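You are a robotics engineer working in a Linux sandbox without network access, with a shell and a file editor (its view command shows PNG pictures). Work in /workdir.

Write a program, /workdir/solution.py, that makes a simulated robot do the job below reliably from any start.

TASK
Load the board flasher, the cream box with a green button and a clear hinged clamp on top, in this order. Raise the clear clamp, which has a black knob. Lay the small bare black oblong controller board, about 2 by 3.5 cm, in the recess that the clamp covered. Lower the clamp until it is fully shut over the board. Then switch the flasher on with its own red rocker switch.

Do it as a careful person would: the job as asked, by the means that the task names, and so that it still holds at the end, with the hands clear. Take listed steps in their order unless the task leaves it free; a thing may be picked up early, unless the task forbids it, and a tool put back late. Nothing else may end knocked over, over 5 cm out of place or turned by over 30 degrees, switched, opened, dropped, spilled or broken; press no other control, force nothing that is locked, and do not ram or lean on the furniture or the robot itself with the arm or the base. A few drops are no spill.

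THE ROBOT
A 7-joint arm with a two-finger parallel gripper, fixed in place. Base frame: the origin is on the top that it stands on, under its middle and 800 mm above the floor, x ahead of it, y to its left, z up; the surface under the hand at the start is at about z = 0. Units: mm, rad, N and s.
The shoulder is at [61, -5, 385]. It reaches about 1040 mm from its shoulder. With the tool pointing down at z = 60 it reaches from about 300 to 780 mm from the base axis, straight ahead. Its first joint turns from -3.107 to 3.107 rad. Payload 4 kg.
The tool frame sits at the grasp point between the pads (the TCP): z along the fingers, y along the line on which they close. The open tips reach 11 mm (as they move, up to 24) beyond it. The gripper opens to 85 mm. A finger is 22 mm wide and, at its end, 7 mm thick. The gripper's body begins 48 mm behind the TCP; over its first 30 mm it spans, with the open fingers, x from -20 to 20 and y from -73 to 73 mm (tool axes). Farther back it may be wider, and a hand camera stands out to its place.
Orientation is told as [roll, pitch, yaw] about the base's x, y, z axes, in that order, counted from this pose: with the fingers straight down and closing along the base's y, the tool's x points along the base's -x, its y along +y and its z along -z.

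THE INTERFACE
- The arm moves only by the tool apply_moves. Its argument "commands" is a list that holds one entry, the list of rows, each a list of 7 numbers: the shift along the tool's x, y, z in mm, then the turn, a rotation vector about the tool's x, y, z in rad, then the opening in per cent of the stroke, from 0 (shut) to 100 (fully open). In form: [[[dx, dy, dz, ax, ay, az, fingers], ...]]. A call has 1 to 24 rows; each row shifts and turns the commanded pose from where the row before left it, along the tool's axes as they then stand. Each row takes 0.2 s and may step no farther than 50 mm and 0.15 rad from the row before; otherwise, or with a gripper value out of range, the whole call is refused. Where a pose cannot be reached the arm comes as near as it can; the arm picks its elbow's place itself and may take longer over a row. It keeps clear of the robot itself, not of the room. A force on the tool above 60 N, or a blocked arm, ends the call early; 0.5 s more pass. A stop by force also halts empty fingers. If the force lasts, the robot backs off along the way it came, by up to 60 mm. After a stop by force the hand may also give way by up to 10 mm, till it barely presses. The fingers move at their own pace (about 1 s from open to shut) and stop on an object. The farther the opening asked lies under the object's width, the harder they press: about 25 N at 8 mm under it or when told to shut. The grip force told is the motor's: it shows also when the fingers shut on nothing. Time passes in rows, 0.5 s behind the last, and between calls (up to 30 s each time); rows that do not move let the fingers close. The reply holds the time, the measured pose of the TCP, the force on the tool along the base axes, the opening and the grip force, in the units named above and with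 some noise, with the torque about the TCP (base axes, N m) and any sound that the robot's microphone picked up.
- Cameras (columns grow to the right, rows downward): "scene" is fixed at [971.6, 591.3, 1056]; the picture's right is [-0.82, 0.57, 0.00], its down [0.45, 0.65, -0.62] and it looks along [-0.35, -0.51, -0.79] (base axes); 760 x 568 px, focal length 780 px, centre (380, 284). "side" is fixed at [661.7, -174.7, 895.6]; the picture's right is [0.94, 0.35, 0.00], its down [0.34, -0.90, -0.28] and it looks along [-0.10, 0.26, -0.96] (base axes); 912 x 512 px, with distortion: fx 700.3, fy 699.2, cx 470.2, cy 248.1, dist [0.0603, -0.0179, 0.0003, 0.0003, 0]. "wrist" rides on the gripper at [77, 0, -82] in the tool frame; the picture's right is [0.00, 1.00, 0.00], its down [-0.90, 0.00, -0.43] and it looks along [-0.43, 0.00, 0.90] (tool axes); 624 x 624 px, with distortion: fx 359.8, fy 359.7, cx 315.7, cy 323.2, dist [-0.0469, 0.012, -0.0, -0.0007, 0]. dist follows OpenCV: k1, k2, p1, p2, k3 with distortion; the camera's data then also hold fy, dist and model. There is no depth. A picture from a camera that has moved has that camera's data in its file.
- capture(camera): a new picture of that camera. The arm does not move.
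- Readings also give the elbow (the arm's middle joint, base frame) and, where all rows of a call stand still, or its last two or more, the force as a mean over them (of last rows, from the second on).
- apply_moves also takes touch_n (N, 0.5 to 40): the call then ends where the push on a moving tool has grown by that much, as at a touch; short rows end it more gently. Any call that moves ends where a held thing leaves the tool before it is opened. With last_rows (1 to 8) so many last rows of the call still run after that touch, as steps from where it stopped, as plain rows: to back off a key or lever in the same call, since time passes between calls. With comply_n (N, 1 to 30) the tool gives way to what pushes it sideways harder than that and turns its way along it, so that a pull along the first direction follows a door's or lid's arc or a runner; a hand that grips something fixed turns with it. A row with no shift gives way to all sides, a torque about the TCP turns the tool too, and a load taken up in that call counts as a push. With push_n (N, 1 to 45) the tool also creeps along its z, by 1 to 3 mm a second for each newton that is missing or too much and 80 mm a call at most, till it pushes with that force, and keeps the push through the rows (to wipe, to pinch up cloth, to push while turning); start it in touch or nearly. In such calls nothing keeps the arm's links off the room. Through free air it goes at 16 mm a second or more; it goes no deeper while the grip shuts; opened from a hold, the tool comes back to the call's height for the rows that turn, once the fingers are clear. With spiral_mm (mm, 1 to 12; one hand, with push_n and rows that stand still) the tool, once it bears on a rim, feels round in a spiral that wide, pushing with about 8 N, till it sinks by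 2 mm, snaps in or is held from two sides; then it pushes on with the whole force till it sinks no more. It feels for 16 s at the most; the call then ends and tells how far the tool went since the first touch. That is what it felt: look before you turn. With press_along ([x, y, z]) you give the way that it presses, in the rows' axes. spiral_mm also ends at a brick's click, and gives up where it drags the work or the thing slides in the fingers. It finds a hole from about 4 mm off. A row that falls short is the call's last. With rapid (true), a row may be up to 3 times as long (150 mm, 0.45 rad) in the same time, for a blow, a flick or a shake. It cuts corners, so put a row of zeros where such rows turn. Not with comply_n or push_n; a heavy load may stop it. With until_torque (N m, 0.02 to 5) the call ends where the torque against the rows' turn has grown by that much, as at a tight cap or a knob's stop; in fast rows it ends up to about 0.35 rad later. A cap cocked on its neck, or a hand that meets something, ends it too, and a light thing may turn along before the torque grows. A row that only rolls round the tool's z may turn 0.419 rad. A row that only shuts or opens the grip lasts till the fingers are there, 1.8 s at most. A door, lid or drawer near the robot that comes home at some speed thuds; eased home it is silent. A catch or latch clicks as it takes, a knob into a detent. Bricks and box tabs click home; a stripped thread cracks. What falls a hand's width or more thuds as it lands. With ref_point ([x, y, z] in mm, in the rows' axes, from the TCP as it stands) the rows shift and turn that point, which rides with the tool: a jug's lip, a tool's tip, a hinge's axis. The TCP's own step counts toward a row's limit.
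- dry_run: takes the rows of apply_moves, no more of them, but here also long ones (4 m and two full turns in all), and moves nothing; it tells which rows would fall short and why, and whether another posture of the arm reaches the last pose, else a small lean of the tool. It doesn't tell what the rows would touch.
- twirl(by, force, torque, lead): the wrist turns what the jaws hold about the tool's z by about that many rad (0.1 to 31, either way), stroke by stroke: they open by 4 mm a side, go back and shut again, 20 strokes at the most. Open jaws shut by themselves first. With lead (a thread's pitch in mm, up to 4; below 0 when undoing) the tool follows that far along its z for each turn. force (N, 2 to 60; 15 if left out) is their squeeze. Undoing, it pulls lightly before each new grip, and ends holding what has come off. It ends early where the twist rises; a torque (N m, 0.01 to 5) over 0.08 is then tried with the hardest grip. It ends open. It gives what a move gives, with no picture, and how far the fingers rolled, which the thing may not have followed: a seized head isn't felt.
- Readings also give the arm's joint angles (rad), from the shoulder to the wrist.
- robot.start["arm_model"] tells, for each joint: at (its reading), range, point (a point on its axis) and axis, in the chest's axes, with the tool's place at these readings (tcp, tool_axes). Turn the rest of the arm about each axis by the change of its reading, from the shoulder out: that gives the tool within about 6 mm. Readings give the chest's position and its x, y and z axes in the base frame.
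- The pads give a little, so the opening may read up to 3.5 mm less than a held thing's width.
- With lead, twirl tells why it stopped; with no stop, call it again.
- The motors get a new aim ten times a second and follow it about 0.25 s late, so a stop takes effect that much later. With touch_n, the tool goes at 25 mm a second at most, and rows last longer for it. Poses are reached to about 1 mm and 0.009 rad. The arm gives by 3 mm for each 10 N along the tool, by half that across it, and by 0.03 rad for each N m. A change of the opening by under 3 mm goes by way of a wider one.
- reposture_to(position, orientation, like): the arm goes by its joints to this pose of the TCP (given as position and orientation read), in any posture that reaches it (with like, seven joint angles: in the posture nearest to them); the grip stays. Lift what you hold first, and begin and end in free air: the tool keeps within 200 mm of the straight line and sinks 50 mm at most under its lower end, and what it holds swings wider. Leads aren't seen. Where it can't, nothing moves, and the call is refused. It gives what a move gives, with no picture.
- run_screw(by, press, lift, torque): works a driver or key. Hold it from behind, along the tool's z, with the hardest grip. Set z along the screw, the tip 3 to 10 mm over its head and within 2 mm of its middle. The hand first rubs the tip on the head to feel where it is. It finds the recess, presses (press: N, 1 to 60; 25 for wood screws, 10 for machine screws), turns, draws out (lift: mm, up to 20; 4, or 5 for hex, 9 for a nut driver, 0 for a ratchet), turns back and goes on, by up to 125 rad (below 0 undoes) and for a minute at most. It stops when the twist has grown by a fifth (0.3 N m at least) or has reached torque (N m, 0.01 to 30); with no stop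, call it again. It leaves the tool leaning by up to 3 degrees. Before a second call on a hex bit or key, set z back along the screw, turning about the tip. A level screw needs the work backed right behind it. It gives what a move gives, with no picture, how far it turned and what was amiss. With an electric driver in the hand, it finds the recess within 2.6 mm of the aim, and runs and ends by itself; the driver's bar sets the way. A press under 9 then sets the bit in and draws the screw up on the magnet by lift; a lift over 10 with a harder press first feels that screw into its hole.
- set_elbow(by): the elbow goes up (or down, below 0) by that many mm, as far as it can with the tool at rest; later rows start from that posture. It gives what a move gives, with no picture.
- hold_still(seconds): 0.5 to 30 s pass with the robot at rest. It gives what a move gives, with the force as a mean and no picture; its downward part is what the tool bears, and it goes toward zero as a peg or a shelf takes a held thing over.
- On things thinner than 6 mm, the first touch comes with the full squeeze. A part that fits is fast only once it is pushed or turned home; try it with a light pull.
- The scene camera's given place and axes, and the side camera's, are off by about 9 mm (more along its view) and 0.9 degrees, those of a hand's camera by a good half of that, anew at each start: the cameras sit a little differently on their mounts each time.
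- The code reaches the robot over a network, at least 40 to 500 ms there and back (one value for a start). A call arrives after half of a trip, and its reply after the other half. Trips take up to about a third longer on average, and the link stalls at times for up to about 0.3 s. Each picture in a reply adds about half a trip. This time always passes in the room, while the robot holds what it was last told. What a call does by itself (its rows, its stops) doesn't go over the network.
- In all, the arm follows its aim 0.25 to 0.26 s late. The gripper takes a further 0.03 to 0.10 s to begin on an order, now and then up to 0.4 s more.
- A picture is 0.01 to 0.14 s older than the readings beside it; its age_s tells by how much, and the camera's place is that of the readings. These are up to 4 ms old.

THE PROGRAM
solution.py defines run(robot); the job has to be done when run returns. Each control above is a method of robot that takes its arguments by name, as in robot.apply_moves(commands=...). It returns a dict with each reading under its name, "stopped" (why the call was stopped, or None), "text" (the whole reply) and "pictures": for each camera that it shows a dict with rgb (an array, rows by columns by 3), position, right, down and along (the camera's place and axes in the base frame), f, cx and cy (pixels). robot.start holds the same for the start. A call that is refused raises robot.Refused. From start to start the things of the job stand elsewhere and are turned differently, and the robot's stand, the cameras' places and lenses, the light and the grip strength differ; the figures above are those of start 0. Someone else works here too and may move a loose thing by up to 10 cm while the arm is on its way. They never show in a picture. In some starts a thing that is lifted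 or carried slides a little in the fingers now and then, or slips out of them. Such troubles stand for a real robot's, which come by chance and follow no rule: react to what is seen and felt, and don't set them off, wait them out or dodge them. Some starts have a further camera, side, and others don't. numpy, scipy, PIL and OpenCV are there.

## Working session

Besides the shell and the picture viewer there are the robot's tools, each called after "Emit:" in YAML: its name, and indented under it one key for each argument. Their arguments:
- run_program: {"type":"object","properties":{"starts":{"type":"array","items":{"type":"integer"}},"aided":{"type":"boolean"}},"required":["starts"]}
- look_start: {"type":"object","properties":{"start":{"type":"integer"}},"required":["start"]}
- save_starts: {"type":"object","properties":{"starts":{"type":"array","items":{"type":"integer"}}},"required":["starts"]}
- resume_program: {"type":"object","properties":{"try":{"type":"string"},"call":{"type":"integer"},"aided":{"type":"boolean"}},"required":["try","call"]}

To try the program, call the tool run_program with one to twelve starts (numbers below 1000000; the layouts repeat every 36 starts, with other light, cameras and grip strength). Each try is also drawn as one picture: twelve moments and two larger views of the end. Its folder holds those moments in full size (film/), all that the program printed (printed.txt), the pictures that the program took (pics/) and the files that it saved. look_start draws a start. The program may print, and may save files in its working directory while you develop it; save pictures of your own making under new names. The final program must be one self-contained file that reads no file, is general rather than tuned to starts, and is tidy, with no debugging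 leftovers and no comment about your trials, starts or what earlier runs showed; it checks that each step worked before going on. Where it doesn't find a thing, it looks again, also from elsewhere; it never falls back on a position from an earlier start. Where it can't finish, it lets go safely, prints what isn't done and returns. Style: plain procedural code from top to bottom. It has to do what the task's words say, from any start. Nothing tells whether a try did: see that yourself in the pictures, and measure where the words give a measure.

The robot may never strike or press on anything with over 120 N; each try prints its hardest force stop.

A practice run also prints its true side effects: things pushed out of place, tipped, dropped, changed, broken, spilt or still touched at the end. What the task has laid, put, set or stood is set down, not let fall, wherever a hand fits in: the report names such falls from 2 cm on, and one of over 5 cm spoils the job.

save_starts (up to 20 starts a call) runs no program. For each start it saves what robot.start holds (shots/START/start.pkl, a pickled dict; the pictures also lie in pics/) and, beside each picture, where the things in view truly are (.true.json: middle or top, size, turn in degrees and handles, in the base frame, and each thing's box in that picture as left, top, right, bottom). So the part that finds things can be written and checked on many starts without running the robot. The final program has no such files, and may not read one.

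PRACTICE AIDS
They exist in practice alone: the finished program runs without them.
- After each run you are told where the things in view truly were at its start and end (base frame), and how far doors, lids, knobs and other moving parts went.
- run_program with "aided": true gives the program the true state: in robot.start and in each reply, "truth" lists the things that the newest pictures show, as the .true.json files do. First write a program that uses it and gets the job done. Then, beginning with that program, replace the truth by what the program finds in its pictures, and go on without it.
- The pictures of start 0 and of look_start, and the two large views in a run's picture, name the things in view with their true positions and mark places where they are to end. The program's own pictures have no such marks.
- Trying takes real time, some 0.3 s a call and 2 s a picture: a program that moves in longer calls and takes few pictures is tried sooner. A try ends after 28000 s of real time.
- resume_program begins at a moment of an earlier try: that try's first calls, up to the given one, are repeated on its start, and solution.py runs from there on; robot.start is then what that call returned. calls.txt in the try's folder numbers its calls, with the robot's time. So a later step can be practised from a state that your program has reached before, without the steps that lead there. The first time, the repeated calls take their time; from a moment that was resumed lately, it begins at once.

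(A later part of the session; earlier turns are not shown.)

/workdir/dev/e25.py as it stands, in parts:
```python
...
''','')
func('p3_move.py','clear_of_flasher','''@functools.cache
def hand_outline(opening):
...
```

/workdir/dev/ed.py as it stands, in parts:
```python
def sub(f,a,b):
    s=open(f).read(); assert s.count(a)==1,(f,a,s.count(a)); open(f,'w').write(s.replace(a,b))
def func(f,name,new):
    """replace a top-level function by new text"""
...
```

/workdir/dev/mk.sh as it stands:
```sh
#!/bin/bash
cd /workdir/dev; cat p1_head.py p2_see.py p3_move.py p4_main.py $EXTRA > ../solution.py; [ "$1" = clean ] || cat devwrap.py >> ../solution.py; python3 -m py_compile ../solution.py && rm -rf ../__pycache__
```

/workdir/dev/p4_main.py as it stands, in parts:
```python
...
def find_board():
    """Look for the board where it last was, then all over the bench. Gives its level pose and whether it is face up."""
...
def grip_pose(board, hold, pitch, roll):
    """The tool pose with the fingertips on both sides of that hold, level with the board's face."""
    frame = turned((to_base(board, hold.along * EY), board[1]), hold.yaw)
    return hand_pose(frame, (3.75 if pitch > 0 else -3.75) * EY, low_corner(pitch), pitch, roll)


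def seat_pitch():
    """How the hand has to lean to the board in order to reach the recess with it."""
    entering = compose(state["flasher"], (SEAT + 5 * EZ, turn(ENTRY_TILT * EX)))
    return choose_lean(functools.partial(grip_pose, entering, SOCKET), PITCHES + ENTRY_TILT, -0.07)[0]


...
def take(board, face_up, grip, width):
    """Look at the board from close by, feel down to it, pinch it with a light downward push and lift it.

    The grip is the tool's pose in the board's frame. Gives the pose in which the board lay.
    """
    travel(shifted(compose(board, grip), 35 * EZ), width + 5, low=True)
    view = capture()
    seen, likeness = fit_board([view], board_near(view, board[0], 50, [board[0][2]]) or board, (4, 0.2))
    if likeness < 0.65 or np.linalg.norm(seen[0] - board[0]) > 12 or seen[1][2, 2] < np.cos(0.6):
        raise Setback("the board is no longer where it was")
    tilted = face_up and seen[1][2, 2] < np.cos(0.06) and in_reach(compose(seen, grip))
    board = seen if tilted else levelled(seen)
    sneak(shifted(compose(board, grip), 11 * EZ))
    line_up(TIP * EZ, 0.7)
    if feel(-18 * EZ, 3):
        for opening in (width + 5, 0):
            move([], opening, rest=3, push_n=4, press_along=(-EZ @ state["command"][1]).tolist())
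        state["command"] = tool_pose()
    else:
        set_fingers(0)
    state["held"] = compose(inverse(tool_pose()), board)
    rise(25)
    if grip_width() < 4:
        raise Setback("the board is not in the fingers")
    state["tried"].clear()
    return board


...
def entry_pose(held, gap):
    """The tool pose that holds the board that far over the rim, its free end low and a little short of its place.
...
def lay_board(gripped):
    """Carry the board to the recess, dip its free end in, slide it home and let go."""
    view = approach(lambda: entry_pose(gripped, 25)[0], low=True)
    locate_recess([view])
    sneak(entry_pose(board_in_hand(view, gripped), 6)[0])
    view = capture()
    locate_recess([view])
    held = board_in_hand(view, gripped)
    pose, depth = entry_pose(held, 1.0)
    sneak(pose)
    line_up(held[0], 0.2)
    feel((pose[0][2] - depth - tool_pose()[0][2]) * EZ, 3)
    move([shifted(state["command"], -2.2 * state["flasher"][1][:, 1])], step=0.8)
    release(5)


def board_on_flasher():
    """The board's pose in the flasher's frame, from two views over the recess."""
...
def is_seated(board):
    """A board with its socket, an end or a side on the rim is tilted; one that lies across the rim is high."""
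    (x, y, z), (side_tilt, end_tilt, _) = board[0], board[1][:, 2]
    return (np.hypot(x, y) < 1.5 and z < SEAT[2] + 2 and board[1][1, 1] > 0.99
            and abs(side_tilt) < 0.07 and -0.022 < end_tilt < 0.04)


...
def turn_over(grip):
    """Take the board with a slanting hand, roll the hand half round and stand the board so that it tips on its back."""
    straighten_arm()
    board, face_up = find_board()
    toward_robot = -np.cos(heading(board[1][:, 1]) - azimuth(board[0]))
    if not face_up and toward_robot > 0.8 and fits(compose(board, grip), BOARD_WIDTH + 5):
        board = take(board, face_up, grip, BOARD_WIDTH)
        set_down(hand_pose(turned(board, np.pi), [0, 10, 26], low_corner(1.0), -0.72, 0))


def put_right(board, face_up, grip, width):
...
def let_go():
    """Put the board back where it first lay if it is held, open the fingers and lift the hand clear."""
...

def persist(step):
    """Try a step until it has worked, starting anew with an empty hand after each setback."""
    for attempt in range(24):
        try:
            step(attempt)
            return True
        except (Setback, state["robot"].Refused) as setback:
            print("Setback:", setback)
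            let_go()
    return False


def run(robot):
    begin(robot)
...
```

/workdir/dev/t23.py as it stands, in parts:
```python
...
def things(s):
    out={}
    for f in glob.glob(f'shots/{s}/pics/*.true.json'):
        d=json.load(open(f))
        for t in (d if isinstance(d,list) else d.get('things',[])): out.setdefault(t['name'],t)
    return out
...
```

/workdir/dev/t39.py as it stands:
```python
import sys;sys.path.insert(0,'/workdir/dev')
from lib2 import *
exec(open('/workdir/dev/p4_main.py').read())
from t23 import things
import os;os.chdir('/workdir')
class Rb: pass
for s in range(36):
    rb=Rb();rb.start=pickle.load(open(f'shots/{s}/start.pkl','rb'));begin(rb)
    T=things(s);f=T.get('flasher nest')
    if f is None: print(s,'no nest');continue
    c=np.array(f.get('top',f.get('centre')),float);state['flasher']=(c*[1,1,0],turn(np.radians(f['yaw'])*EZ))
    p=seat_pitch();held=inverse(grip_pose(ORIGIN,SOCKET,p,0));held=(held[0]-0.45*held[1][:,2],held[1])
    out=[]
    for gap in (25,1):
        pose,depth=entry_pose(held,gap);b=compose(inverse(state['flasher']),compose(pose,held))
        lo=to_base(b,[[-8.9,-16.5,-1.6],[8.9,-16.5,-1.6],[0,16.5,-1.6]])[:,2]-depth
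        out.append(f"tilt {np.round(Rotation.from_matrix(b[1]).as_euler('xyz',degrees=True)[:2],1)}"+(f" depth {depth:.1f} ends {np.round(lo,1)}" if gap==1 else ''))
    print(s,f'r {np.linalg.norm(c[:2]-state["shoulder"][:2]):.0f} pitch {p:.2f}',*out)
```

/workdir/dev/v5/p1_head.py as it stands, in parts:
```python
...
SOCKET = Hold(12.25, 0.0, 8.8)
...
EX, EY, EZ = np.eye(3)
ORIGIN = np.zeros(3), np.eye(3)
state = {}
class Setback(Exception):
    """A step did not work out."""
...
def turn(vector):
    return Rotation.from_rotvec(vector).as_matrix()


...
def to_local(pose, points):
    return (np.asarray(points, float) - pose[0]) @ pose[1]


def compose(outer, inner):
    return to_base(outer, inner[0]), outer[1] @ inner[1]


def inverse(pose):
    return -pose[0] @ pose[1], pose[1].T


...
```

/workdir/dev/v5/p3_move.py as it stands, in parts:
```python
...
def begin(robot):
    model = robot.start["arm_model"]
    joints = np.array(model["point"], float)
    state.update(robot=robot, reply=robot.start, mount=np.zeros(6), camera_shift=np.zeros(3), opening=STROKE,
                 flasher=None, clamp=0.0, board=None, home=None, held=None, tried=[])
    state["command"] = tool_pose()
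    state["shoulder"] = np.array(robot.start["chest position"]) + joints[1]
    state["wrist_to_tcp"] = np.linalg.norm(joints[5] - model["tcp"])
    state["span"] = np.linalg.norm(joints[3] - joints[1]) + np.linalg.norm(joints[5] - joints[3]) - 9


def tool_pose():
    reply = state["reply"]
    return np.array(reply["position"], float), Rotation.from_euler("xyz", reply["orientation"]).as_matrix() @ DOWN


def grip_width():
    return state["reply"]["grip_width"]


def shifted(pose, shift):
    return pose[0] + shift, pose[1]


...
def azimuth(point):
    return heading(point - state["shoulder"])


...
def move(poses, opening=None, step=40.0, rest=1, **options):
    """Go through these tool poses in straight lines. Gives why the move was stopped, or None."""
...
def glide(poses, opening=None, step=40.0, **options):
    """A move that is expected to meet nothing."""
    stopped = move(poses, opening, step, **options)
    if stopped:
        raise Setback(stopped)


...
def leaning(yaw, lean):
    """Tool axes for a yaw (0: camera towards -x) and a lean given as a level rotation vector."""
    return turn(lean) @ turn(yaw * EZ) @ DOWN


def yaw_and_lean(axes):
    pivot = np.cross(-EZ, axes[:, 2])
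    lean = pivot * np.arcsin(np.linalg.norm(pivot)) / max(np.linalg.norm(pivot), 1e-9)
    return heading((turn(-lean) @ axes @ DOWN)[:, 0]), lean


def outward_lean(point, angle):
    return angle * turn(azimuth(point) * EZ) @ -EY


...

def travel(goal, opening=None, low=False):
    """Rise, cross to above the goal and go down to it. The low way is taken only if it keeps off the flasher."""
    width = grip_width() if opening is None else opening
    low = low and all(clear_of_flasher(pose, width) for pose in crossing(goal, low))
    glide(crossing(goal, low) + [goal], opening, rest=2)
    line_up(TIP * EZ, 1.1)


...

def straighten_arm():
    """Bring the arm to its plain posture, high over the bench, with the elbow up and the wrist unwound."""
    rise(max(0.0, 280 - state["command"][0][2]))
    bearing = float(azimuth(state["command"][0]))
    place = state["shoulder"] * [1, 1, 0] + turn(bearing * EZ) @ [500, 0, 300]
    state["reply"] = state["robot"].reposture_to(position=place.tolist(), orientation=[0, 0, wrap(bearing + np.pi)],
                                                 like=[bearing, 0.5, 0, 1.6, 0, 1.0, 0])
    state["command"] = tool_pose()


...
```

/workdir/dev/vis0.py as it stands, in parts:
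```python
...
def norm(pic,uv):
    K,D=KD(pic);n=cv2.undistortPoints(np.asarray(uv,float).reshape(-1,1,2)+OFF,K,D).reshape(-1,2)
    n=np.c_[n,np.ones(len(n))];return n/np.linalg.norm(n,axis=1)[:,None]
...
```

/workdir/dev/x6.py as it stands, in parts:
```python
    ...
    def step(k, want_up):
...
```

```bash
cd /workdir/dev && sed -i "s/np.arange(-0.7, 0.34, 0.01), level_pitch - ENTRY_TILT[^)]*))/np.arange(-0.7, 0.34, 0.01), level_pitch - ENTRY_TILT, 0.8))/" p4_main.py; python3 t39.py | grep -v "tilt \[4. 0.\] depth"
python3 - <<'E'
exec(open('ed.py').read())
# fold the arm in before the first swing
sub('p3_move.py','''def straighten_arm():''','''def swing_round(bearing):
    """Fold the arm in and swing it to that bearing, so that it passes the lamp wherever it started.

    If it meets something while folding, it goes back and folds a little to the side.
    """
    start = state["command"]
    centre, first = state["shoulder"] * [1, 1, 0], azimuth(start[0])
    yaw = yaw_and_lean(start[1])[0]

    def folded(angle):
        place = centre + turn(angle * EZ) @ [330, 0, 200]
        return place, leaning(yaw + angle - first, outward_lean(place, 0.25))

    for aside in (0.0, np.copysign(0.45, first - bearing)):
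        beside = compose((centre, turn(aside * EZ)), shifted(start, -centre))
        if not move([beside, folded(first + aside)], step=8.0, touch_n=5):
            glide([folded(angle) for angle in np.linspace(first + aside, bearing, 16)])
            return
        glide([beside, start], step=8.0)
    raise Setback("the arm cannot be folded in")


def straighten_arm():''')
E
grep -n "def find_flasher" -A14 p4_main.py
```

```text
1 r 814 pitch -0.39 tilt [ 6.3 -5.7] tilt [ 6.9 -5.7] depth 3.7 ends [45.6 47.4 50.4]
3 r 733 pitch 0.07 tilt [3.4 0. ] tilt [3.4 0. ] depth 3.7 ends [45.6 45.6 47.6]
5 r 792 pitch -0.21 tilt [4.6 0. ] tilt [4.6 0. ] depth 3.7 ends [45.6 45.6 48.2]
6 r 782 pitch -0.19 tilt [4.  1.1] tilt [4.  1.1] depth 3.7 ends [46.  45.6 48.1]
7 r 741 pitch 0.11 tilt [ 4.  -1.1] tilt [ 4.  -1.1] depth 3.7 ends [45.6 46.  48.1]
8 r 787 pitch -0.29 tilt [ 4.  -1.1] tilt [ 4.6 -1.1] depth 3.7 ends [45.6 46.  48.4]
10 r 765 pitch 0.21 tilt [ 4.  -3.4] tilt [ 4.  -3.4] depth 3.7 ends [45.6 46.7 48.4]
17 r 751 pitch 0.13 tilt [3.4 0. ] tilt [3.4 0. ] depth 3.7 ends [45.6 45.6 47.6]
18 r 722 pitch -0.03 tilt [ 4.  -1.1] tilt [ 4.  -1.1] depth 3.7 ends [45.6 46.  48.1]
19 r 763 pitch -0.23 tilt [ 4.  -2.3] tilt [ 4.  -2.3] depth 3.6 ends [45.7 46.4 48.4]
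20 r 776 pitch 0.23 tilt [ 2.9 -1.1] tilt [ 2.9 -1.1] depth 3.6 ends [45.7 46.1 47.5]
23 r 737 pitch 0.09 tilt [ 4.  -1.1] tilt [ 4.  -1.1] depth 3.7 ends [45.6 46.  48.1]
25 r 837 pitch 0.39 tilt [  4.  -10.3] tilt [  4.  -10.3] depth 3.4 ends [45.9 49.  49.7]
29 r 779 pitch 0.23 tilt [ 2.3 -2.3] tilt [ 2.9 -2.3] depth 3.5 ends [45.8 46.5 47.8]
30 r 827 pitch -0.43 tilt [5.7 2.3] tilt [5.7 2.3] depth 3.7 ends [46.3 45.6 49.2]
31 r 783 pitch 0.25 tilt [ 2.9 -1.1] tilt [ 2.9 -1.1] depth 3.6 ends [45.7 46.1 47.5]
35 r 761 pitch 0.11 tilt [ 4.  -5.7] tilt [ 4.  -5.7] depth 3.7 ends [45.6 47.4 48.8]
45:def find_flasher():
46-    stances = [(270, 1.2, 0.15), (300, 0, 0.44), (270, -1.2, 0.15)]
47-    if state["flasher"] is not None and inspect_flasher(state["flasher"], stances):
48-        return
49-    if not state["mount"].any():
50-        stances = [(220, 1.3, 0.15), (300, 0, 0.44), (220, 0, 0.75), (190, 0, 0.44), (220, -1.3, 0.15)]
51-    for view, _, _ in bench_views():
52-        score, guess = spot_flasher(view)
53-        if score > 0.4 and inspect_flasher(guess, stances):
54-            return
55-    raise Setback("the flasher was not found")
56-
57-
58-def approach(plan, opening=None, low=False):
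59-    """Go to the planned pose by the flasher, until a picture from there shows the flasher where it was."""
```

```bash
cd /workdir/dev && python3 - <<'E'
exec(open('ed.py').read())
sub('p3_move.py','flasher=None, clamp=0.0, board=None, home=None, held=None, tried=[])','flasher=None, clamp=0.0, board=None, home=None, held=None, tried=[], bumps=0, hemmed_in=True)')
sub('p3_move.py','''            state["command"] = tool_pose()
            return stopped
''','''            if "blocked" in stopped or "passed its limit" in stopped:
                state.update(bumps=state["bumps"] + 1, hemmed_in=True)
            state["command"] = tool_pose()
            return stopped
''')
src=open('p3_move.py').read()
a=src.index('def swing_round');b=src.index('def straighten_arm')
src=src[:a]+src[b:]
new='''def swing_round(bearing):
    """Fold the arm in and swing it to that bearing, so that it passes the lamp from wherever it is.

    If it meets something while folding, it goes back and folds a little to the side.
    """
    start = state["command"]
    centre, first = state["shoulder"] * [1, 1, 0], azimuth(start[0])

    def folded(angle):
        place = centre + turn(angle * EZ) @ [330, 0, 200]
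        return place, leaning(yaw_and_lean(start[1])[0] + angle - first, outward_lean(place, 0.25))

    for aside in (0.0, np.copysign(0.45, first - bearing)):
        beside = compose((centre, turn(aside * EZ)), shifted(start, -centre))
        if not move([beside, folded(first + aside)], step=8.0, touch_n=5):
            glide([folded(angle) for angle in np.linspace(first + aside, bearing, 16)])
            state["hemmed_in"] = False
            return
        glide([beside, start], step=8.0)
    raise Setback("the arm cannot be folded in")


def travel('''
src=src.replace('def travel(',new)
open('p3_move.py','w').write(src)
sub('p3_move.py','''    width = grip_width() if opening is None else opening
''','''    if state["hemmed_in"] and not state["held"]:
        swing_round(azimuth(goal[0]))
    width = grip_width() if opening is None else opening
''')
func('p4_main.py','persist','''def persist(step):
    """Try a step until it has worked, starting anew with an empty hand, unless the arm keeps bumping into things."""
    for attempt in range(40):
        try:
            step(attempt)
            return True
        except (Setback, state["robot"].Refused) as setback:
            print("Setback:", setback)
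            let_go()
        if state["bumps"] > 5:
            break
    return False
''')
sub('p4_main.py','''    board, face_up = find_board()
    misses = sum(''','''    board, face_up = find_board()
    if face_up and np.linalg.norm(to_local(state["flasher"], board[0])[:2]) < 5:
        held = inverse(grip_pose(ORIGIN, SOCKET, seat_pitch(), 0))
        travel(entry_pose(held, 35)[0], 14)
        if is_seated(board_on_flasher()):
            return
    misses = sum(''')
sub('p4_main.py','-2.2 * state["flasher"][1][:, 1])], step=0.8)','-2.7 * state["flasher"][1][:, 1])], step=0.8)')
E
grep -n "12.5 + attempt" p4_main.py; ./mk.sh
```

```text
416:        feel((12.5 + attempt) * state["flasher"][1][:, 1], 8)
```

```bash
cd /workdir/dev && sed -i 's/feel((12.5 + attempt) \*/feel((12.5 + min(attempt, 4)) */; s/travel(entry_pose(held, 35)\[0\], 14)/travel(entry_pose(held, 38)[0], 14)/' p4_main.py && ./mk.sh && awk 'length>120' p*.py
```

```text
(no output)
```

Emit:
run_program:
  starts: [104,320,536,284,107,82,92,101]

```text
start 104: the program ran to its end; ended at 110 s after 46 calls; force stops 0; side effects: none; picture: runs/028_start104/film.png
truly, at the start (base frame, mm): flasher clamp middle [634.0, -278.0, 57.0], turned to -0.0 degrees (shut 0.0, open 105.0); controller board middle [580.0, 54.0, 9.0], turned -85.0 degrees; flasher nest top [635.0, -279.0, 46.0], turned 56.0 degrees; flasher switch middle [682.0, -340.0, 25.0], turned to -12.0 degrees (shut -12.0, open 12.0); print button middle [362.0, -419.0, 80.0], slid to -0.0 (shut 0.0, open 3.0); number keycap middle [249.0, -373.0, 22.0], turned -135.0 degrees; sponge middle [120.0, -403.0, 16.0]; number keycap middle [269.0, -354.0, 22.0], turned -135.0 degrees; number keycap middle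 [289.0, -334.0, 22.0], turned -135.0 degrees; keycap sampler middle [269.0, -354.0, 9.0], turned -135.0 degrees; packing card middle [219.0, -502.0, 0.0], turned -135.0 degrees; sorting tray middle [191.0, -304.0, 11.0], turned -132.0 degrees; rubber stamp middle [311.0, -537.0, 39.0], turned -135.0 degrees; label printer lid middle [438.0, -452.0, 82.0], turned to -0.0 degrees (shut 0.0, open 105.0); label printer middle [408.0, -422.0, 39.0], turned -135.0 degrees; label printer switch middle [393.0, -353.0, 31.0], turned to -12.0 degrees (shut -12.0, open 12.0)
truly, at the end (base frame, mm): flasher clamp middle [634.0, -278.0, 57.0], turned to -0.0 degrees (shut 0.0, open 105.0); controller board middle [580.0, 54.0, 9.0], turned -85.0 degrees; flasher nest top [635.0, -279.0, 46.0], turned 56.0 degrees; flasher switch middle [682.0, -340.0, 25.0], turned to -12.0 degrees (shut -12.0, open 12.0); flash button middle [682.0, -244.0, 48.0], slid to -0.0 (shut 0.0, open 3.0); board flasher middle [650.0, -265.0, 31.0], turned 56.0 degrees; board flasher cord middle [640.0, -334.0, 12.0]; cable middle [622.0, -75.0, 6.0], turned to 0.0 degrees (shut -55.0, open 55.0); trackball middle [368.0, -254.0, 21.0], turned -135.0 degrees; ball rest ring middle [368.0, -254.0, 4.0], turned -135.0 degrees; cable middle [584.0, -36.0, 6.0], turned to 0.0 degrees (shut -55.0, open 55.0); label printer switch middle [393.0, -353.0, 31.0], turned to -12.0 degrees (shut -12.0, open 12.0); white ribbon cable middle [640.0, -58.0, 6.0], turned -135.0 degrees; keycap puller middle [381.0, -121.0, 8.0], turned -127.0 degrees; bag of audio jacks middle [705.0, -116.0, 8.0], turned -135.0 degrees; white ribbon cable middle [601.0, -17.0, 6.0], turned -135.0 degrees
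truly, parts that move: flasher clamp turns from 0 (shut) to 105 (open) degrees: -0 at the start, -0 to -0 on the way, -0 at the end; flasher switch turns from -12 (shut) to 12 (open) degrees: -12 at the start, -12 to -12 on the way, -12 at the end; print button slides from 0 (shut) to 3 (open) mm: -0 at the start, -0 to -0 on the way, -0 at the end; label printer lid turns from 0 (shut) to 105 (open) degrees: -0 at the start, -0 to -0 on the way, -0 at the end; label printer switch turns from -12 (shut) to 12 (open) degrees: -12 at the start, -12 to -12 on the way, -12 at the end; test key f slides from 0 (shut) to 4 (open) mm: -0 at the start, -0 to -0 on the way, -0 at the end; test key d slides from 0 (shut) to 4 (open) mm: -0 at the start, -0 to -0 on the way, -0 at the end; test key s slides from 0 (shut) to 4 (open) mm: -0 at the start, -0 to -0 on the way, -0 at the end
Setback: stopped in row 23: the arm was blocked (upper arm on something outside); the commanded pose is now the measured one
Setback: stopped in row 9: the arm was blocked (upper arm on something outside); the commanded pose is now the measured one
Setback: stopped in row 8: the arm was blocked (upper arm on something outside); the commanded pose is now the measured one
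Setback: stopped in row 8: the arm was blocked (upper arm on something outside); the commanded pose is now the measured one
Setback: stopped in row 9: the arm was blocked (upper arm on something outside); the commanded pose is now the measured one
Setback: stopped in row 9: the arm was blocked (upper arm on something outside); the commanded pose is now the measured one
Not done: raising the clamp, laying the board in the recess, shutting the clamp, switching the flasher on

start 320: the program ran to its end; ended at 99 s after 40 calls; force stops 0; side effects: none; picture: runs/028_start320/film.png
truly, at the start (base frame, mm): flasher clamp middle [634.0, -278.0, 57.0], turned to -0.0 degrees (shut 0.0, open 105.0); controller board middle [580.0, 54.0, 9.0], turned -85.0 degrees; flasher nest top [635.0, -279.0, 46.0], turned 56.0 degrees; flasher switch middle [682.0, -340.0, 25.0], turned to -12.0 degrees (shut -12.0, open 12.0); print button middle [362.0, -419.0, 80.0], slid to -0.0 (shut 0.0, open 3.0); label printer lid middle [438.0, -452.0, 82.0], turned to -0.0 degrees (shut 0.0, open 105.0); rubber stamp middle [311.0, -537.0, 39.0], turned -135.0 degrees; label printer middle [408.0, -422.0, 39.0], turned -135.0 degrees; number keycap middle [249.0, -373.0, 22.0], turned -135.0 degrees; number keycap middle [269.0, -354.0, 22.0], turned -135.0 degrees; number keycap middle [289.0, -334.0, 22.0], turned -135.0 degrees; label printer switch middle [393.0, -353.0, 31.0], turned to -12.0 degrees (shut -12.0, open 12.0); keycap sampler middle [269.0, -354.0, 9.0], turned -135.0 degrees; packing card middle [219.0, -502.0, 0.0], turned -135.0 degrees; sponge middle [120.0, -403.0, 16.0]; sorting tray middle [191.0, -304.0, 11.0], turned -132.0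 degrees
truly, at the end (base frame, mm): flasher clamp middle [634.0, -278.0, 57.0], turned to -0.0 degrees (shut 0.0, open 105.0); controller board middle [580.0, 54.0, 9.0], turned -85.0 degrees; flasher nest top [635.0, -279.0, 46.0], turned 56.0 degrees; flasher switch middle [682.0, -340.0, 25.0], turned to -12.0 degrees (shut -12.0, open 12.0); trackball middle [368.0, -254.0, 21.0], turned -135.0 degrees; keycap puller middle [381.0, -121.0, 8.0], turned -127.0 degrees; ball rest ring middle [368.0, -254.0, 4.0], turned -135.0 degrees; label printer switch middle [393.0, -353.0, 31.0], turned to -12.0 degrees (shut -12.0, open 12.0); board flasher middle [650.0, -265.0, 31.0], turned 56.0 degrees; flash button middle [682.0, -244.0, 48.0], slid to -0.0 (shut 0.0, open 3.0); block battery middle [315.0, -96.0, 31.0], turned -135.0 degrees; cable middle [622.0, -75.0, 6.0], turned to 0.0 degrees (shut -55.0, open 55.0); cable middle [584.0, -36.0, 6.0], turned to 0.0 degrees (shut -55.0, open 55.0); print button middle [362.0, -419.0, 80.0], slid to -0.0 (shut 0.0, open 3.0); board flasher cord middle [640.0, -334.0, 12.0]; screw tray middle [276.0, -219.0, 11.0], turned -135.0 degrees
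truly, parts that move: flasher clamp turns from 0 (shut) to 105 (open) degrees: -0 at the start, -0 to -0 on the way, -0 at the end; flasher switch turns from -12 (shut) to 12 (open) degrees: -12 at the start, -12 to -12 on the way, -12 at the end; print button slides from 0 (shut) to 3 (open) mm: -0 at the start, -0 to -0 on the way, -0 at the end; label printer lid turns from 0 (shut) to 105 (open) degrees: -0 at the start, -0 to -0 on the way, -0 at the end; label printer switch turns from -12 (shut) to 12 (open) degrees: -12 at the start, -12 to -12 on the way, -12 at the end; test key f slides from 0 (shut) to 4 (open) mm: -0 at the start, -0 to -0 on the way, -0 at the end; test key d slides from 0 (shut) to 4 (open) mm: -0 at the start, -0 to -0 on the way, -0 at the end; test key s slides from 0 (shut) to 4 (open) mm: -0 at the start, -0 to -0 on the way, -0 at the end
Setback: stopped in row 20: the arm was blocked (upper arm on something outside); the commanded pose is now the measured one
Setback: stopped in row 9: the arm was blocked (upper arm on something outside); the commanded pose is now the measured one
Setback: stopped in row 7: the arm was blocked (upper arm on something outside); the commanded pose is now the measured one
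Setback: stopped in row 7: the arm was blocked (upper arm on something outside); the commanded pose is now the measured one
Setback: stopped in row 7: the arm was blocked (upper arm on something outside); the commanded pose is now the measured one
Not done: raising the clamp, laying the board in the recess, shutting the clamp, switching the flasher on

start 536: the program ran to its end; ended at 101 s after 39 calls; force stops 0; side effects: none; picture: runs/028_start536/film.png
truly, at the start (base frame, mm): flasher clamp middle [634.0, -278.0, 57.0], turned to -0.0 degrees (shut 0.0, open 105.0); controller board middle [580.0, 54.0, 9.0], turned -85.0 degrees; flasher nest top [635.0, -279.0, 46.0], turned 56.0 degrees; flasher switch middle [682.0, -340.0, 25.0], turned to -12.0 degrees (shut -12.0, open 12.0); print button middle [362.0, -419.0, 80.0], slid to -0.0 (shut 0.0, open 3.0); label printer lid middle [438.0, -452.0, 82.0], turned to -0.0 degrees (shut 0.0, open 105.0); rubber stamp middle [311.0, -537.0, 39.0], turned -135.0 degrees; label printer middle [408.0, -422.0, 39.0], turned -135.0 degrees; label printer switch middle [392.0, -353.0, 31.0], turned to -12.0 degrees (shut -12.0, open 12.0); ink pad middle [417.0, -622.0, 8.0], turned -135.0 degrees; label printer plug middle [571.0, -613.0, 88.0], turned -135.0 degrees; number keycap middle [249.0, -373.0, 22.0], turned -135.0 degrees; bench lamp switch middle [485.0, -711.0, 90.0], turned to 12.0 degrees (shut -12.0, open 12.0); packing card middle [219.0, -502.0, 0.0], turned -135.0 degrees; number keycap middle [269.0, -354.0, 22.0], turned -135.0 degrees; number keycap middle [288.0, -334.0, 22.0], turned -135.0 degrees
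truly, at the end (base frame, mm): flasher clamp middle [634.0, -278.0, 57.0], turned to -0.0 degrees (shut 0.0, open 105.0); controller board middle [580.0, 54.0, 9.0], turned -85.0 degrees; flasher nest top [635.0, -279.0, 46.0], turned 56.0 degrees; flasher switch middle [682.0, -340.0, 25.0], turned to -12.0 degrees (shut -12.0, open 12.0); trackball middle [368.0, -255.0, 21.0], turned -135.0 degrees; keycap puller middle [381.0, -121.0, 8.0], turned -127.0 degrees; ball rest ring middle [368.0, -255.0, 4.0], turned -135.0 degrees; label printer switch middle [392.0, -353.0, 31.0], turned to -12.0 degrees (shut -12.0, open 12.0); board flasher middle [650.0, -265.0, 31.0], turned 56.0 degrees; block battery middle [315.0, -96.0, 31.0], turned -135.0 degrees; flash button middle [682.0, -244.0, 48.0], slid to -0.0 (shut 0.0, open 3.0); case screw middle [299.0, -230.0, 7.0], turned -65.0 degrees; cable middle [622.0, -75.0, 6.0], turned to 0.0 degrees (shut -55.0, open 55.0); cable middle [584.0, -36.0, 6.0], turned to 0.0 degrees (shut -55.0, open 55.0); print button middle [362.0, -419.0, 80.0], slid to -0.0 (shut 0.0, open 3.0); screw tray middle [276.0, -219.0, 11.0], turned -135.0 degrees
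truly, parts that move: flasher clamp turns from 0 (shut) to 105 (open) degrees: -0 at the start, -0 to -0 on the way, -0 at the end; flasher switch turns from -12 (shut) to 12 (open) degrees: -12 at the start, -12 to -12 on the way, -12 at the end; print button slides from 0 (shut) to 3 (open) mm: -0 at the start, -0 to -0 on the way, -0 at the end; label printer lid turns from 0 (shut) to 105 (open) degrees: -0 at the start, -0 to -0 on the way, -0 at the end; label printer switch turns from -12 (shut) to 12 (open) degrees: -12 at the start, -12 to -12 on the way, -12 at the end; bench lamp switch turns from -12 (shut) to 12 (open) degrees: 12 at the start, 12 to 12 on the way, 12 at the end; shipping box lid turns from 0 (shut) to 106 (open) degrees: 106 at the start, 106 to 106 on the way, 106 at the end; test key f slides from 0 (shut) to 4 (open) mm: -0 at the start, -0 to -0 on the way, -0 at the end
Setback: stopped in row 18: the arm was blocked (upper arm on something outside); the commanded pose is now the measured one
Setback: stopped in row 9: the arm was blocked (upper arm on something outside); the commanded pose is now the measured one
Setback: stopped in row 7: the arm was blocked (upper arm on something outside); the commanded pose is now the measured one
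Setback: stopped in row 7: the arm was blocked (upper arm on something outside); the commanded pose is now the measured one
Setback: stopped in row 7: the arm was blocked (upper arm on something outside); the commanded pose is now the measured one
Not done: raising the clamp, laying the board in the recess, shutting the clamp, switching the flasher on

start 284: the program ran to its end; ended at 258 s after 119 calls; force stops 0; side effects: none; picture: runs/028_start284/film.png
truly, at the start (base frame, mm): flasher clamp middle [634.0, -278.0, 57.0], turned to -0.0 degrees (shut 0.0, open 105.0); controller board middle [580.0, 54.0, 9.0], turned -85.0 degrees; flasher nest top [635.0, -279.0, 46.0], turned 56.0 degrees; flasher switch middle [682.0, -340.0, 25.0], turned to -12.0 degrees (shut -12.0, open 12.0); print button middle [362.0, -419.0, 80.0], slid to -0.0 (shut 0.0, open 3.0); trackball middle [368.0, -254.0, 21.0], turned -135.0 degrees; number keycap middle [289.0, -334.0, 22.0], turned -135.0 degrees; label printer switch middle [393.0, -353.0, 31.0], turned to -12.0 degrees (shut -12.0, open 12.0); number keycap middle [269.0, -354.0, 22.0], turned -135.0 degrees; case screw middle [299.0, -230.0, 7.0], turned -65.0 degrees; brass insert middle [281.0, -246.0, 7.0], turned 143.0 degrees; case screw middle [284.0, -236.0, 7.0], turned 11.0 degrees; case screw middle [268.0, -252.0, 7.0], turned -100.0 degrees; ball rest ring middle [368.0, -254.0, 4.0], turned -135.0 degrees; case screw middle [262.0, -246.0, 7.0], turned -67.0 degrees; brass insert middle [271.0, -226.0, 7.0], turned 76.0 degrees
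truly, at the end (base frame, mm): flasher clamp middle [634.0, -279.0, 57.0], turned to -0.0 degrees (shut 0.0, open 105.0); controller board middle [635.0, -279.0, 48.0], turned 56.0 degrees; flasher nest top [635.0, -279.0, 46.0], turned 57.0 degrees; flasher switch middle [682.0, -340.0, 26.0], turned to 12.0 degrees (shut -12.0, open 12.0); board flasher plug middle [712.0, -472.0, 88.0], turned -135.0 degrees; board flasher cord middle [640.0, -334.0, 12.0]; flash button middle [682.0, -244.0, 48.0], slid to -0.0 (shut 0.0, open 3.0); board flasher middle [650.0, -265.0, 31.0], turned 57.0 degrees; bag of audio jacks middle [705.0, -116.0, 8.0], turned -135.0 degrees; label printer lid middle [438.0, -452.0, 82.0], turned to -0.0 degrees (shut 0.0, open 105.0); label printer cord middle [532.0, -554.0, 13.0]; label printer plug middle [571.0, -613.0, 88.0], turned -135.0 degrees; bag of diodes middle [754.0, -69.0, 9.0], turned -135.0 degrees; cable middle [622.0, -75.0, 6.0], turned to 0.0 degrees (shut -55.0, open 55.0); label printer middle [408.0, -422.0, 39.0], turned -135.0 degrees; white ribbon cable middle [640.0, -58.0, 6.0], turned -135.0 degrees
truly, parts that move: flasher clamp turns from 0 (shut) to 105 (open) degrees: -0 at the start, -0 to 105 on the way, -0 at the end; flasher switch turns from -12 (shut) to 12 (open) degrees: -12 at the start, -12 to 12 on the way, 12 at the end; print button slides from 0 (shut) to 3 (open) mm: -0 at the start, -0 to -0 on the way, -0 at the end; label printer switch turns from -12 (shut) to 12 (open) degrees: -12 at the start, -12 to -12 on the way, -12 at the end; test key d slides from 0 (shut) to 4 (open) mm: -0 at the start, -0 to -0 on the way, -0 at the end; test key f slides from 0 (shut) to 4 (open)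 mm: -0 at the start, -0 to -0 on the way, -0 at the end; test key s slides from 0 (shut) to 4 (open) mm: -0 at the start, -0 to -0 on the way, -0 at the end; test key a slides from 0 (shut) to 4 (open) mm: -0 at the start, -0 to -0 on the way, -0 at the end
Setback: stopped in row 9: the arm was blocked; the commanded pose is now the measured one
Setback: stopped in row 11: the arm was blocked (upper arm on something outside); the commanded pose is now the measured one
Setback: stopped in row 11: the arm was blocked (upper arm on something outside); the commanded pose is now the measured one
The board is clamped in the flasher and the flasher is on.

start 107: the program ran to its end; ended at 176 s after 93 calls; force stops 0; side effects: none; picture: runs/028_start107/film.png
truly, at the start (base frame, mm): flasher clamp middle [813.0, 78.0, 57.0], turned to -0.0 degrees (shut 0.0, open 105.0); controller board middle [475.0, 64.0, 9.0], turned 96.0 degrees; flasher nest top [814.0, 77.0, 45.0], turned 17.0 degrees; flasher switch middle [811.0, 0.0, 25.0], turned to -12.0 degrees (shut -12.0, open 12.0); sensor box lid middle [523.0, 200.0, 18.0], turned to 160.1 degrees (shut 0.0, open 182.0); cable middle [545.0, 165.0, 5.0], turned to -0.0 degrees (shut -55.0, open 55.0); sensor lens middle [479.0, 188.0, 12.0], turned -51.0 degrees; round sensor board middle [489.0, 159.0, 11.0], turned -51.0 degrees; bag of diodes middle [599.0, 224.0, 9.0], turned -45.0 degrees; cable middle [554.0, 146.0, 6.0], turned to -0.0 degrees (shut -55.0, open 55.0); cable middle [524.0, 145.0, 5.0], turned to -0.0 degrees (shut -55.0, open 55.0); sensor box middle [481.0, 167.0, 9.0], turned -51.0 degrees; sensor chip middle [462.0, 175.0, 12.0], turned -50.0 degrees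; bag of thumb boards middle [556.0, 270.0, 7.0], turned -45.0 degrees; cable middle [572.0, 128.0, 6.0], turned to -0.0 degrees (shut -55.0, open 55.0); cable middle [503.0, 126.0, 5.0], turned to -0.0 degrees (shut -55.0, open 55.0)
truly, at the end (base frame, mm): flasher clamp middle [811.0, 78.0, 57.0], turned to -0.0 degrees (shut 0.0, open 105.0); controller board middle [812.0, 77.0, 48.0], turned 18.0 degrees; flasher nest top [811.0, 77.0, 45.0], turned 17.0 degrees; flasher switch middle [809.0, 0.0, 25.0], turned to 12.0 degrees (shut -12.0, open 12.0); flash button middle [870.0, 74.0, 47.0], slid to -0.0 (shut 0.0, open 3.0); board flasher middle [832.0, 78.0, 31.0], turned 17.0 degrees; label printer switch middle [883.0, -138.0, 31.0], turned to -12.0 degrees (shut -12.0, open 12.0); trackball middle [785.0, -162.0, 21.0], turned -45.0 degrees; label printer lid middle [982.0, -92.0, 82.0], turned to -0.0 degrees (shut 0.0, open 105.0); ball rest ring middle [785.0, -162.0, 4.0], turned -45.0 degrees; label printer middle [953.0, -122.0, 39.0], turned -45.0 degrees; print button middle [949.0, -168.0, 80.0], slid to -0.0 (shut 0.0, open 3.0); keycap puller middle [651.0, -149.0, 8.0], turned -37.0 degrees; number keycap middle [864.0, -241.0, 22.0], turned -45.0 degrees; number keycap middle [884.0, -261.0, 22.0], turned -45.0 degrees; screw tray middle [750.0, -254.0, 11.0], turned -45.0 degrees
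truly, parts that move: flasher clamp turns from 0 (shut) to 105 (open) degrees: -0 at the start, -0 to 105 on the way, -0 at the end; flasher switch turns from -12 (shut) to 12 (open) degrees: -12 at the start, -12 to 12 on the way, 12 at the end; sensor box lid turns from 0 (shut) to 182 (open) degrees: 160.1 at the start, 160.1 to 160.1 on the way, 160.1 at the end; cable turns from -55 (shut) to 55 (open) degrees: -0 at the start, -0 to -0 on the way, -0 at the end; cable turns from -55 (shut) to 55 (open) degrees: -0 at the start, -0 to -0 on the way, -0 at the end; cable turns from -55 (shut) to 55 (open) degrees: -0 at the start, -0 to -0 on the way, -0 at the end; cable turns from -55 (shut) to 55 (open) degrees: -0 at the start, -0 to -0 on the way, -0 at the end; cable turns from -55 (shut) to 55 (open) degrees: -0 at the start, -0 to -0 on the way, -0 at the end
The board is clamped in the flasher and the flasher is on.

start 82: the program ran to its end; ended at 390 s after 175 calls; force stops 0; side effects: none; picture: runs/028_start82/film.png
truly, at the start (base frame, mm): flasher clamp middle [821.0, -25.0, 57.0], turned to -0.0 degrees (shut 0.0, open 105.0); controller board middle [467.0, 0.0, 7.0], turned -45.0 degrees; flasher nest top [822.0, -25.0, 45.0], turned 25.0 degrees; flasher switch middle [830.0, -102.0, 25.0], turned to -12.0 degrees (shut -12.0, open 12.0); sensor chip middle [462.0, 175.0, 12.0], turned -50.0 degrees; controller box lid middle [442.0, 135.0, 8.0], turned to 180.3 degrees (shut 0.0, open 182.0); round sensor board middle [489.0, 159.0, 11.0], turned -51.0 degrees; sensor lens middle [479.0, 188.0, 12.0], turned -51.0 degrees; sensor box middle [481.0, 167.0, 9.0], turned -51.0 degrees; controller box middle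 [398.0, 100.0, 10.0], turned -51.0 degrees; sensor box lid middle [523.0, 200.0, 18.0], turned to 160.1 degrees (shut 0.0, open 182.0); rainbow ribbon cable middle [480.0, 108.0, 5.0], turned -45.0 degrees; cable middle [457.0, 89.0, 5.0], turned to 0.0 degrees (shut -55.0, open 55.0); cable middle [503.0, 126.0, 5.0], turned to -0.0 degrees (shut -55.0, open 55.0); cable middle [435.0, 71.0, 5.0], turned to 0.0 degrees (shut -55.0, open 55.0); cable middle [512.0, 105.0, 6.0], turned to -0.0 degrees (shut -55.0, open 55.0)
truly, at the end (base frame, mm): flasher clamp middle [820.0, -27.0, 57.0], turned to -0.0 degrees (shut 0.0, open 105.0); controller board middle [821.0, -27.0, 48.0], turned 26.0 degrees; flasher nest top [821.0, -28.0, 45.0], turned 25.0 degrees; flasher switch middle [829.0, -104.0, 25.0], turned to 12.0 degrees (shut -12.0, open 12.0); label printer switch middle [883.0, -138.0, 31.0], turned to -12.0 degrees (shut -12.0, open 12.0); trackball middle [785.0, -162.0, 21.0], turned -45.0 degrees; print button middle [949.0, -168.0, 80.0], slid to -0.0 (shut 0.0, open 3.0); flash button middle [879.0, -22.0, 47.0], slid to -0.0 (shut 0.0, open 3.0); ball rest ring middle [785.0, -162.0, 4.0], turned -45.0 degrees; board flasher middle [841.0, -24.0, 31.0], turned 25.0 degrees; label printer middle [953.0, -122.0, 39.0], turned -45.0 degrees; label printer lid middle [982.0, -92.0, 82.0], turned to -0.0 degrees (shut 0.0, open 105.0); number keycap middle [864.0, -241.0, 22.0], turned -45.0 degrees; number keycap middle [884.0, -261.0, 22.0], turned -45.0 degrees; case screw middle [760.0, -231.0, 7.0], turned 25.0 degrees; brass insert middle [777.0, -249.0, 7.0], turned -127.0 degrees
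truly, parts that move: flasher clamp turns from 0 (shut) to 105 (open) degrees: -0 at the start, -0 to 105 on the way, -0 at the end; flasher switch turns from -12 (shut) to 12 (open) degrees: -12 at the start, -12 to 12 on the way, 12 at the end; controller box lid turns from 0 (shut) to 182 (open) degrees: 180.3 at the start, 180.3 to 180.3 on the way, 180.3 at the end; sensor box lid turns from 0 (shut) to 182 (open) degrees: 160.1 at the start, 160.1 to 160.1 on the way, 160.1 at the end; cable turns from -55 (shut) to 55 (open) degrees: 0 at the start, 0 to 0 on the way, 0 at the end; cable turns from -55 (shut) to 55 (open) degrees: -0 at the start, -0 to -0 on the way, -0 at the end; cable turns from -55 (shut) to 55 (open) degrees: 0 at the start, 0 to 0 on the way, 0 at the end; cable turns from -55 (shut) to 55 (open) degrees: -0 at the start, -0 to -0 on the way, -0 at the end
Setback: stopped in row 3: the held thing left the tool; the commanded pose is now the measured one
Setback: the board does not lie flat in the recess
The board is clamped in the flasher and the flasher is on.

start 92: the program ran to its end; ended at 258 s after 121 calls; force stops 0; side effects: none; picture: runs/028_start92/film.png
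truly, at the start (base frame, mm): flasher clamp middle [833.0, -67.0, 57.0], turned to -0.0 degrees (shut 0.0, open 105.0); controller board middle [502.0, -24.0, 7.0], turned 35.0 degrees; flasher nest top [834.0, -68.0, 45.0], turned 43.0 degrees; flasher switch middle [865.0, -139.0, 25.0], turned to -12.0 degrees (shut -12.0, open 12.0); cable middle [556.0, -25.0, 6.0], turned to 0.0 degrees (shut -55.0, open 55.0); white ribbon cable middle [538.0, -7.0, 6.0], turned -45.0 degrees; cable middle [521.0, 10.0, 6.0], turned to -0.0 degrees (shut -55.0, open 55.0); cable middle [503.0, 28.0, 6.0], turned to -0.0 degrees (shut -55.0, open 55.0); cable middle [601.0, 18.0, 6.0], turned to 0.0 degrees (shut -55.0, open 55.0); white ribbon cable middle [583.0, 36.0, 6.0], turned -45.0 degrees; cable middle [565.0, 53.0, 6.0], turned to -0.0 degrees (shut -55.0, open 55.0); cable middle [470.0, 36.0, 5.0], turned to 0.0 degrees (shut -55.0, open 55.0); cable middle [448.0, 17.0, 5.0], turned to 0.0 degrees (shut -55.0, open 55.0); cable middle [493.0, 54.0, 5.0], turned to 0.0 degrees (shut -55.0, open 55.0); cable middle [547.0, 70.0, 6.0], turned to -0.0 degrees (shut -55.0, open 55.0); wrapped base plate middle [416.0, -76.0, 9.0], turned -45.0 degrees
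truly, at the end (base frame, mm): flasher clamp middle [832.0, -67.0, 57.0], turned to -0.0 degrees (shut 0.0, open 105.0); controller board middle [833.0, -68.0, 48.0], turned 42.0 degrees; flasher nest top [833.0, -68.0, 45.0], turned 42.0 degrees; flasher switch middle [863.0, -139.0, 25.0], turned to 12.0 degrees (shut -12.0, open 12.0); label printer switch middle [919.0, -173.0, 31.0], turned to -12.0 degrees (shut -12.0, open 12.0); trackball middle [820.0, -198.0, 21.0], turned -45.0 degrees; print button middle [984.0, -203.0, 80.0], slid to -0.0 (shut 0.0, open 3.0); flash button middle [887.0, -46.0, 47.0], slid to -0.0 (shut 0.0, open 3.0); ball rest ring middle [820.0, -198.0, 4.0], turned -45.0 degrees; board flasher middle [851.0, -58.0, 31.0], turned 42.0 degrees; label printer middle [988.0, -157.0, 39.0], turned -45.0 degrees; label printer lid middle [1018.0, -127.0, 82.0], turned to -0.0 degrees (shut 0.0, open 105.0); number keycap middle [900.0, -277.0, 22.0], turned -45.0 degrees; number keycap middle [919.0, -297.0, 22.0], turned -45.0 degrees; case screw middle [796.0, -266.0, 7.0], turned 25.0 degrees; brass insert middle [812.0, -285.0, 7.0], turned -127.0 degrees
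truly, parts that move: flasher clamp turns from 0 (shut) to 105 (open) degrees: -0 at the start, -0 to 102.1 on the way, -0 at the end; flasher switch turns from -12 (shut) to 12 (open) degrees: -12 at the start, -12 to 12 on the way, 12 at the end; cable turns from -55 (shut) to 55 (open) degrees: 0 at the start, 0 to 0.1 on the way, 0 at the end; cable turns from -55 (shut) to 55 (open) degrees: -0 at the start, -0 to -0 on the way, 0 at the end; cable turns from -55 (shut) to 55 (open) degrees: -0 at the start, -0 to 0.1 on the way, -0 at the end; cable turns from -55 (shut) to 55 (open) degrees: 0 at the start, 0 to 0 on the way, 0 at the end; cable turns from -55 (shut) to 55 (open) degrees: -0 at the start, -0 to -0 on the way, -0 at the end; cable turns from -55 (shut) to 55 (open) degrees: 0 at the start, 0 to 0 on the way, 0 at the end
Setback: stopped in row 14: the held thing left the tool; the commanded pose is now the measured one
The board is clamped in the flasher and the flasher is on.

start 101: the program ran to its end; ended at 221 s after 101 calls; force stops 0; side effects: none; picture: runs/028_start101/film.png
truly, at the start (base frame, mm): flasher clamp middle [839.0, -23.0, 57.0], turned to -0.0 degrees (shut 0.0, open 105.0); controller board middle [513.0, 17.0, 9.0], turned 32.0 degrees; flasher nest top [839.0, -24.0, 45.0], turned 41.0 degrees; flasher switch middle [868.0, -96.0, 25.0], turned to -12.0 degrees (shut -12.0, open 12.0); test key a middle [561.0, -242.0, 44.0], slid to -0.0 (shut 0.0, open 4.0); test key s middle [581.0, -262.0, 44.0], slid to -0.0 (shut 0.0, open 4.0); test key d middle [601.0, -281.0, 44.0], slid to -0.0 (shut 0.0, open 4.0); cross screwdriver middle [537.0, -184.0, 15.0], turned 43.0 degrees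; key tester switch middle [538.0, -256.0, 21.0], turned to -12.0 degrees (shut -12.0, open 12.0); test key f middle [621.0, -301.0, 44.0], slid to -0.0 (shut 0.0, open 4.0); key tester middle [610.0, -252.0, 20.0], turned -45.0 degrees; block battery middle [662.0, -251.0, 31.0], turned -45.0 degrees; wrapped base plate middle [416.0, -76.0, 9.0], turned -45.0 degrees; cable middle [556.0, -25.0, 6.0], turned to 0.0 degrees (shut -55.0, open 55.0); white ribbon cable middle [538.0, -7.0, 6.0], turned -45.0 degrees; keycap puller middle [686.0, -185.0, 8.0], turned -37.0 degrees
truly, at the end (base frame, mm): flasher clamp middle [838.0, -25.0, 57.0], turned to -0.0 degrees (shut 0.0, open 105.0); controller board middle [839.0, -26.0, 48.0], turned 40.0 degrees; flasher nest top [838.0, -26.0, 45.0], turned 40.0 degrees; flasher switch middle [867.0, -98.0, 25.0], turned to 12.0 degrees (shut -12.0, open 12.0); label printer switch middle [919.0, -173.0, 31.0], turned to -12.0 degrees (shut -12.0, open 12.0); flash button middle [893.0, -6.0, 47.0], slid to -0.0 (shut 0.0, open 3.0); print button middle [984.0, -204.0, 80.0], slid to -0.0 (shut 0.0, open 3.0); trackball middle [820.0, -198.0, 21.0], turned -45.0 degrees; board flasher middle [857.0, -17.0, 31.0], turned 40.0 degrees; label printer lid middle [1018.0, -128.0, 82.0], turned to -0.0 degrees (shut 0.0, open 105.0); label printer middle [988.0, -158.0, 39.0], turned -45.0 degrees; ball rest ring middle [820.0, -198.0, 4.0], turned -45.0 degrees; number keycap middle [899.0, -277.0, 22.0], turned -45.0 degrees; number keycap middle [919.0, -297.0, 22.0], turned -45.0 degrees; keycap sampler middle [919.0, -297.0, 9.0], turned -45.0 degrees; screw tray middle [785.0, -290.0, 11.0], turned -45.0 degrees
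truly, parts that move: flasher clamp turns from 0 (shut) to 105 (open) degrees: -0 at the start, -0 to 102.9 on the way, -0 at the end; flasher switch turns from -12 (shut) to 12 (open) degrees: -12 at the start, -12 to 12 on the way, 12 at the end; test key a slides from 0 (shut) to 4 (open) mm: -0 at the start, -0 to -0 on the way, -0 at the end; test key s slides from 0 (shut) to 4 (open) mm: -0 at the start, -0 to -0 on the way, -0 at the end; test key d slides from 0 (shut) to 4 (open) mm: -0 at the start, -0 to -0 on the way, -0 at the end; key tester switch turns from -12 (shut) to 12 (open) degrees: -12 at the start, -12 to -12 on the way, -12 at the end; test key f slides from 0 (shut) to 4 (open) mm: -0 at the start, -0 to -0 on the way, -0 at the end; cable turns from -55 (shut) to 55 (open) degrees: 0 at the start, 0 to 0 on the way, 0 at the end
Setback: the board is no longer where it was
The board is clamped in the flasher and the flasher is on.
```

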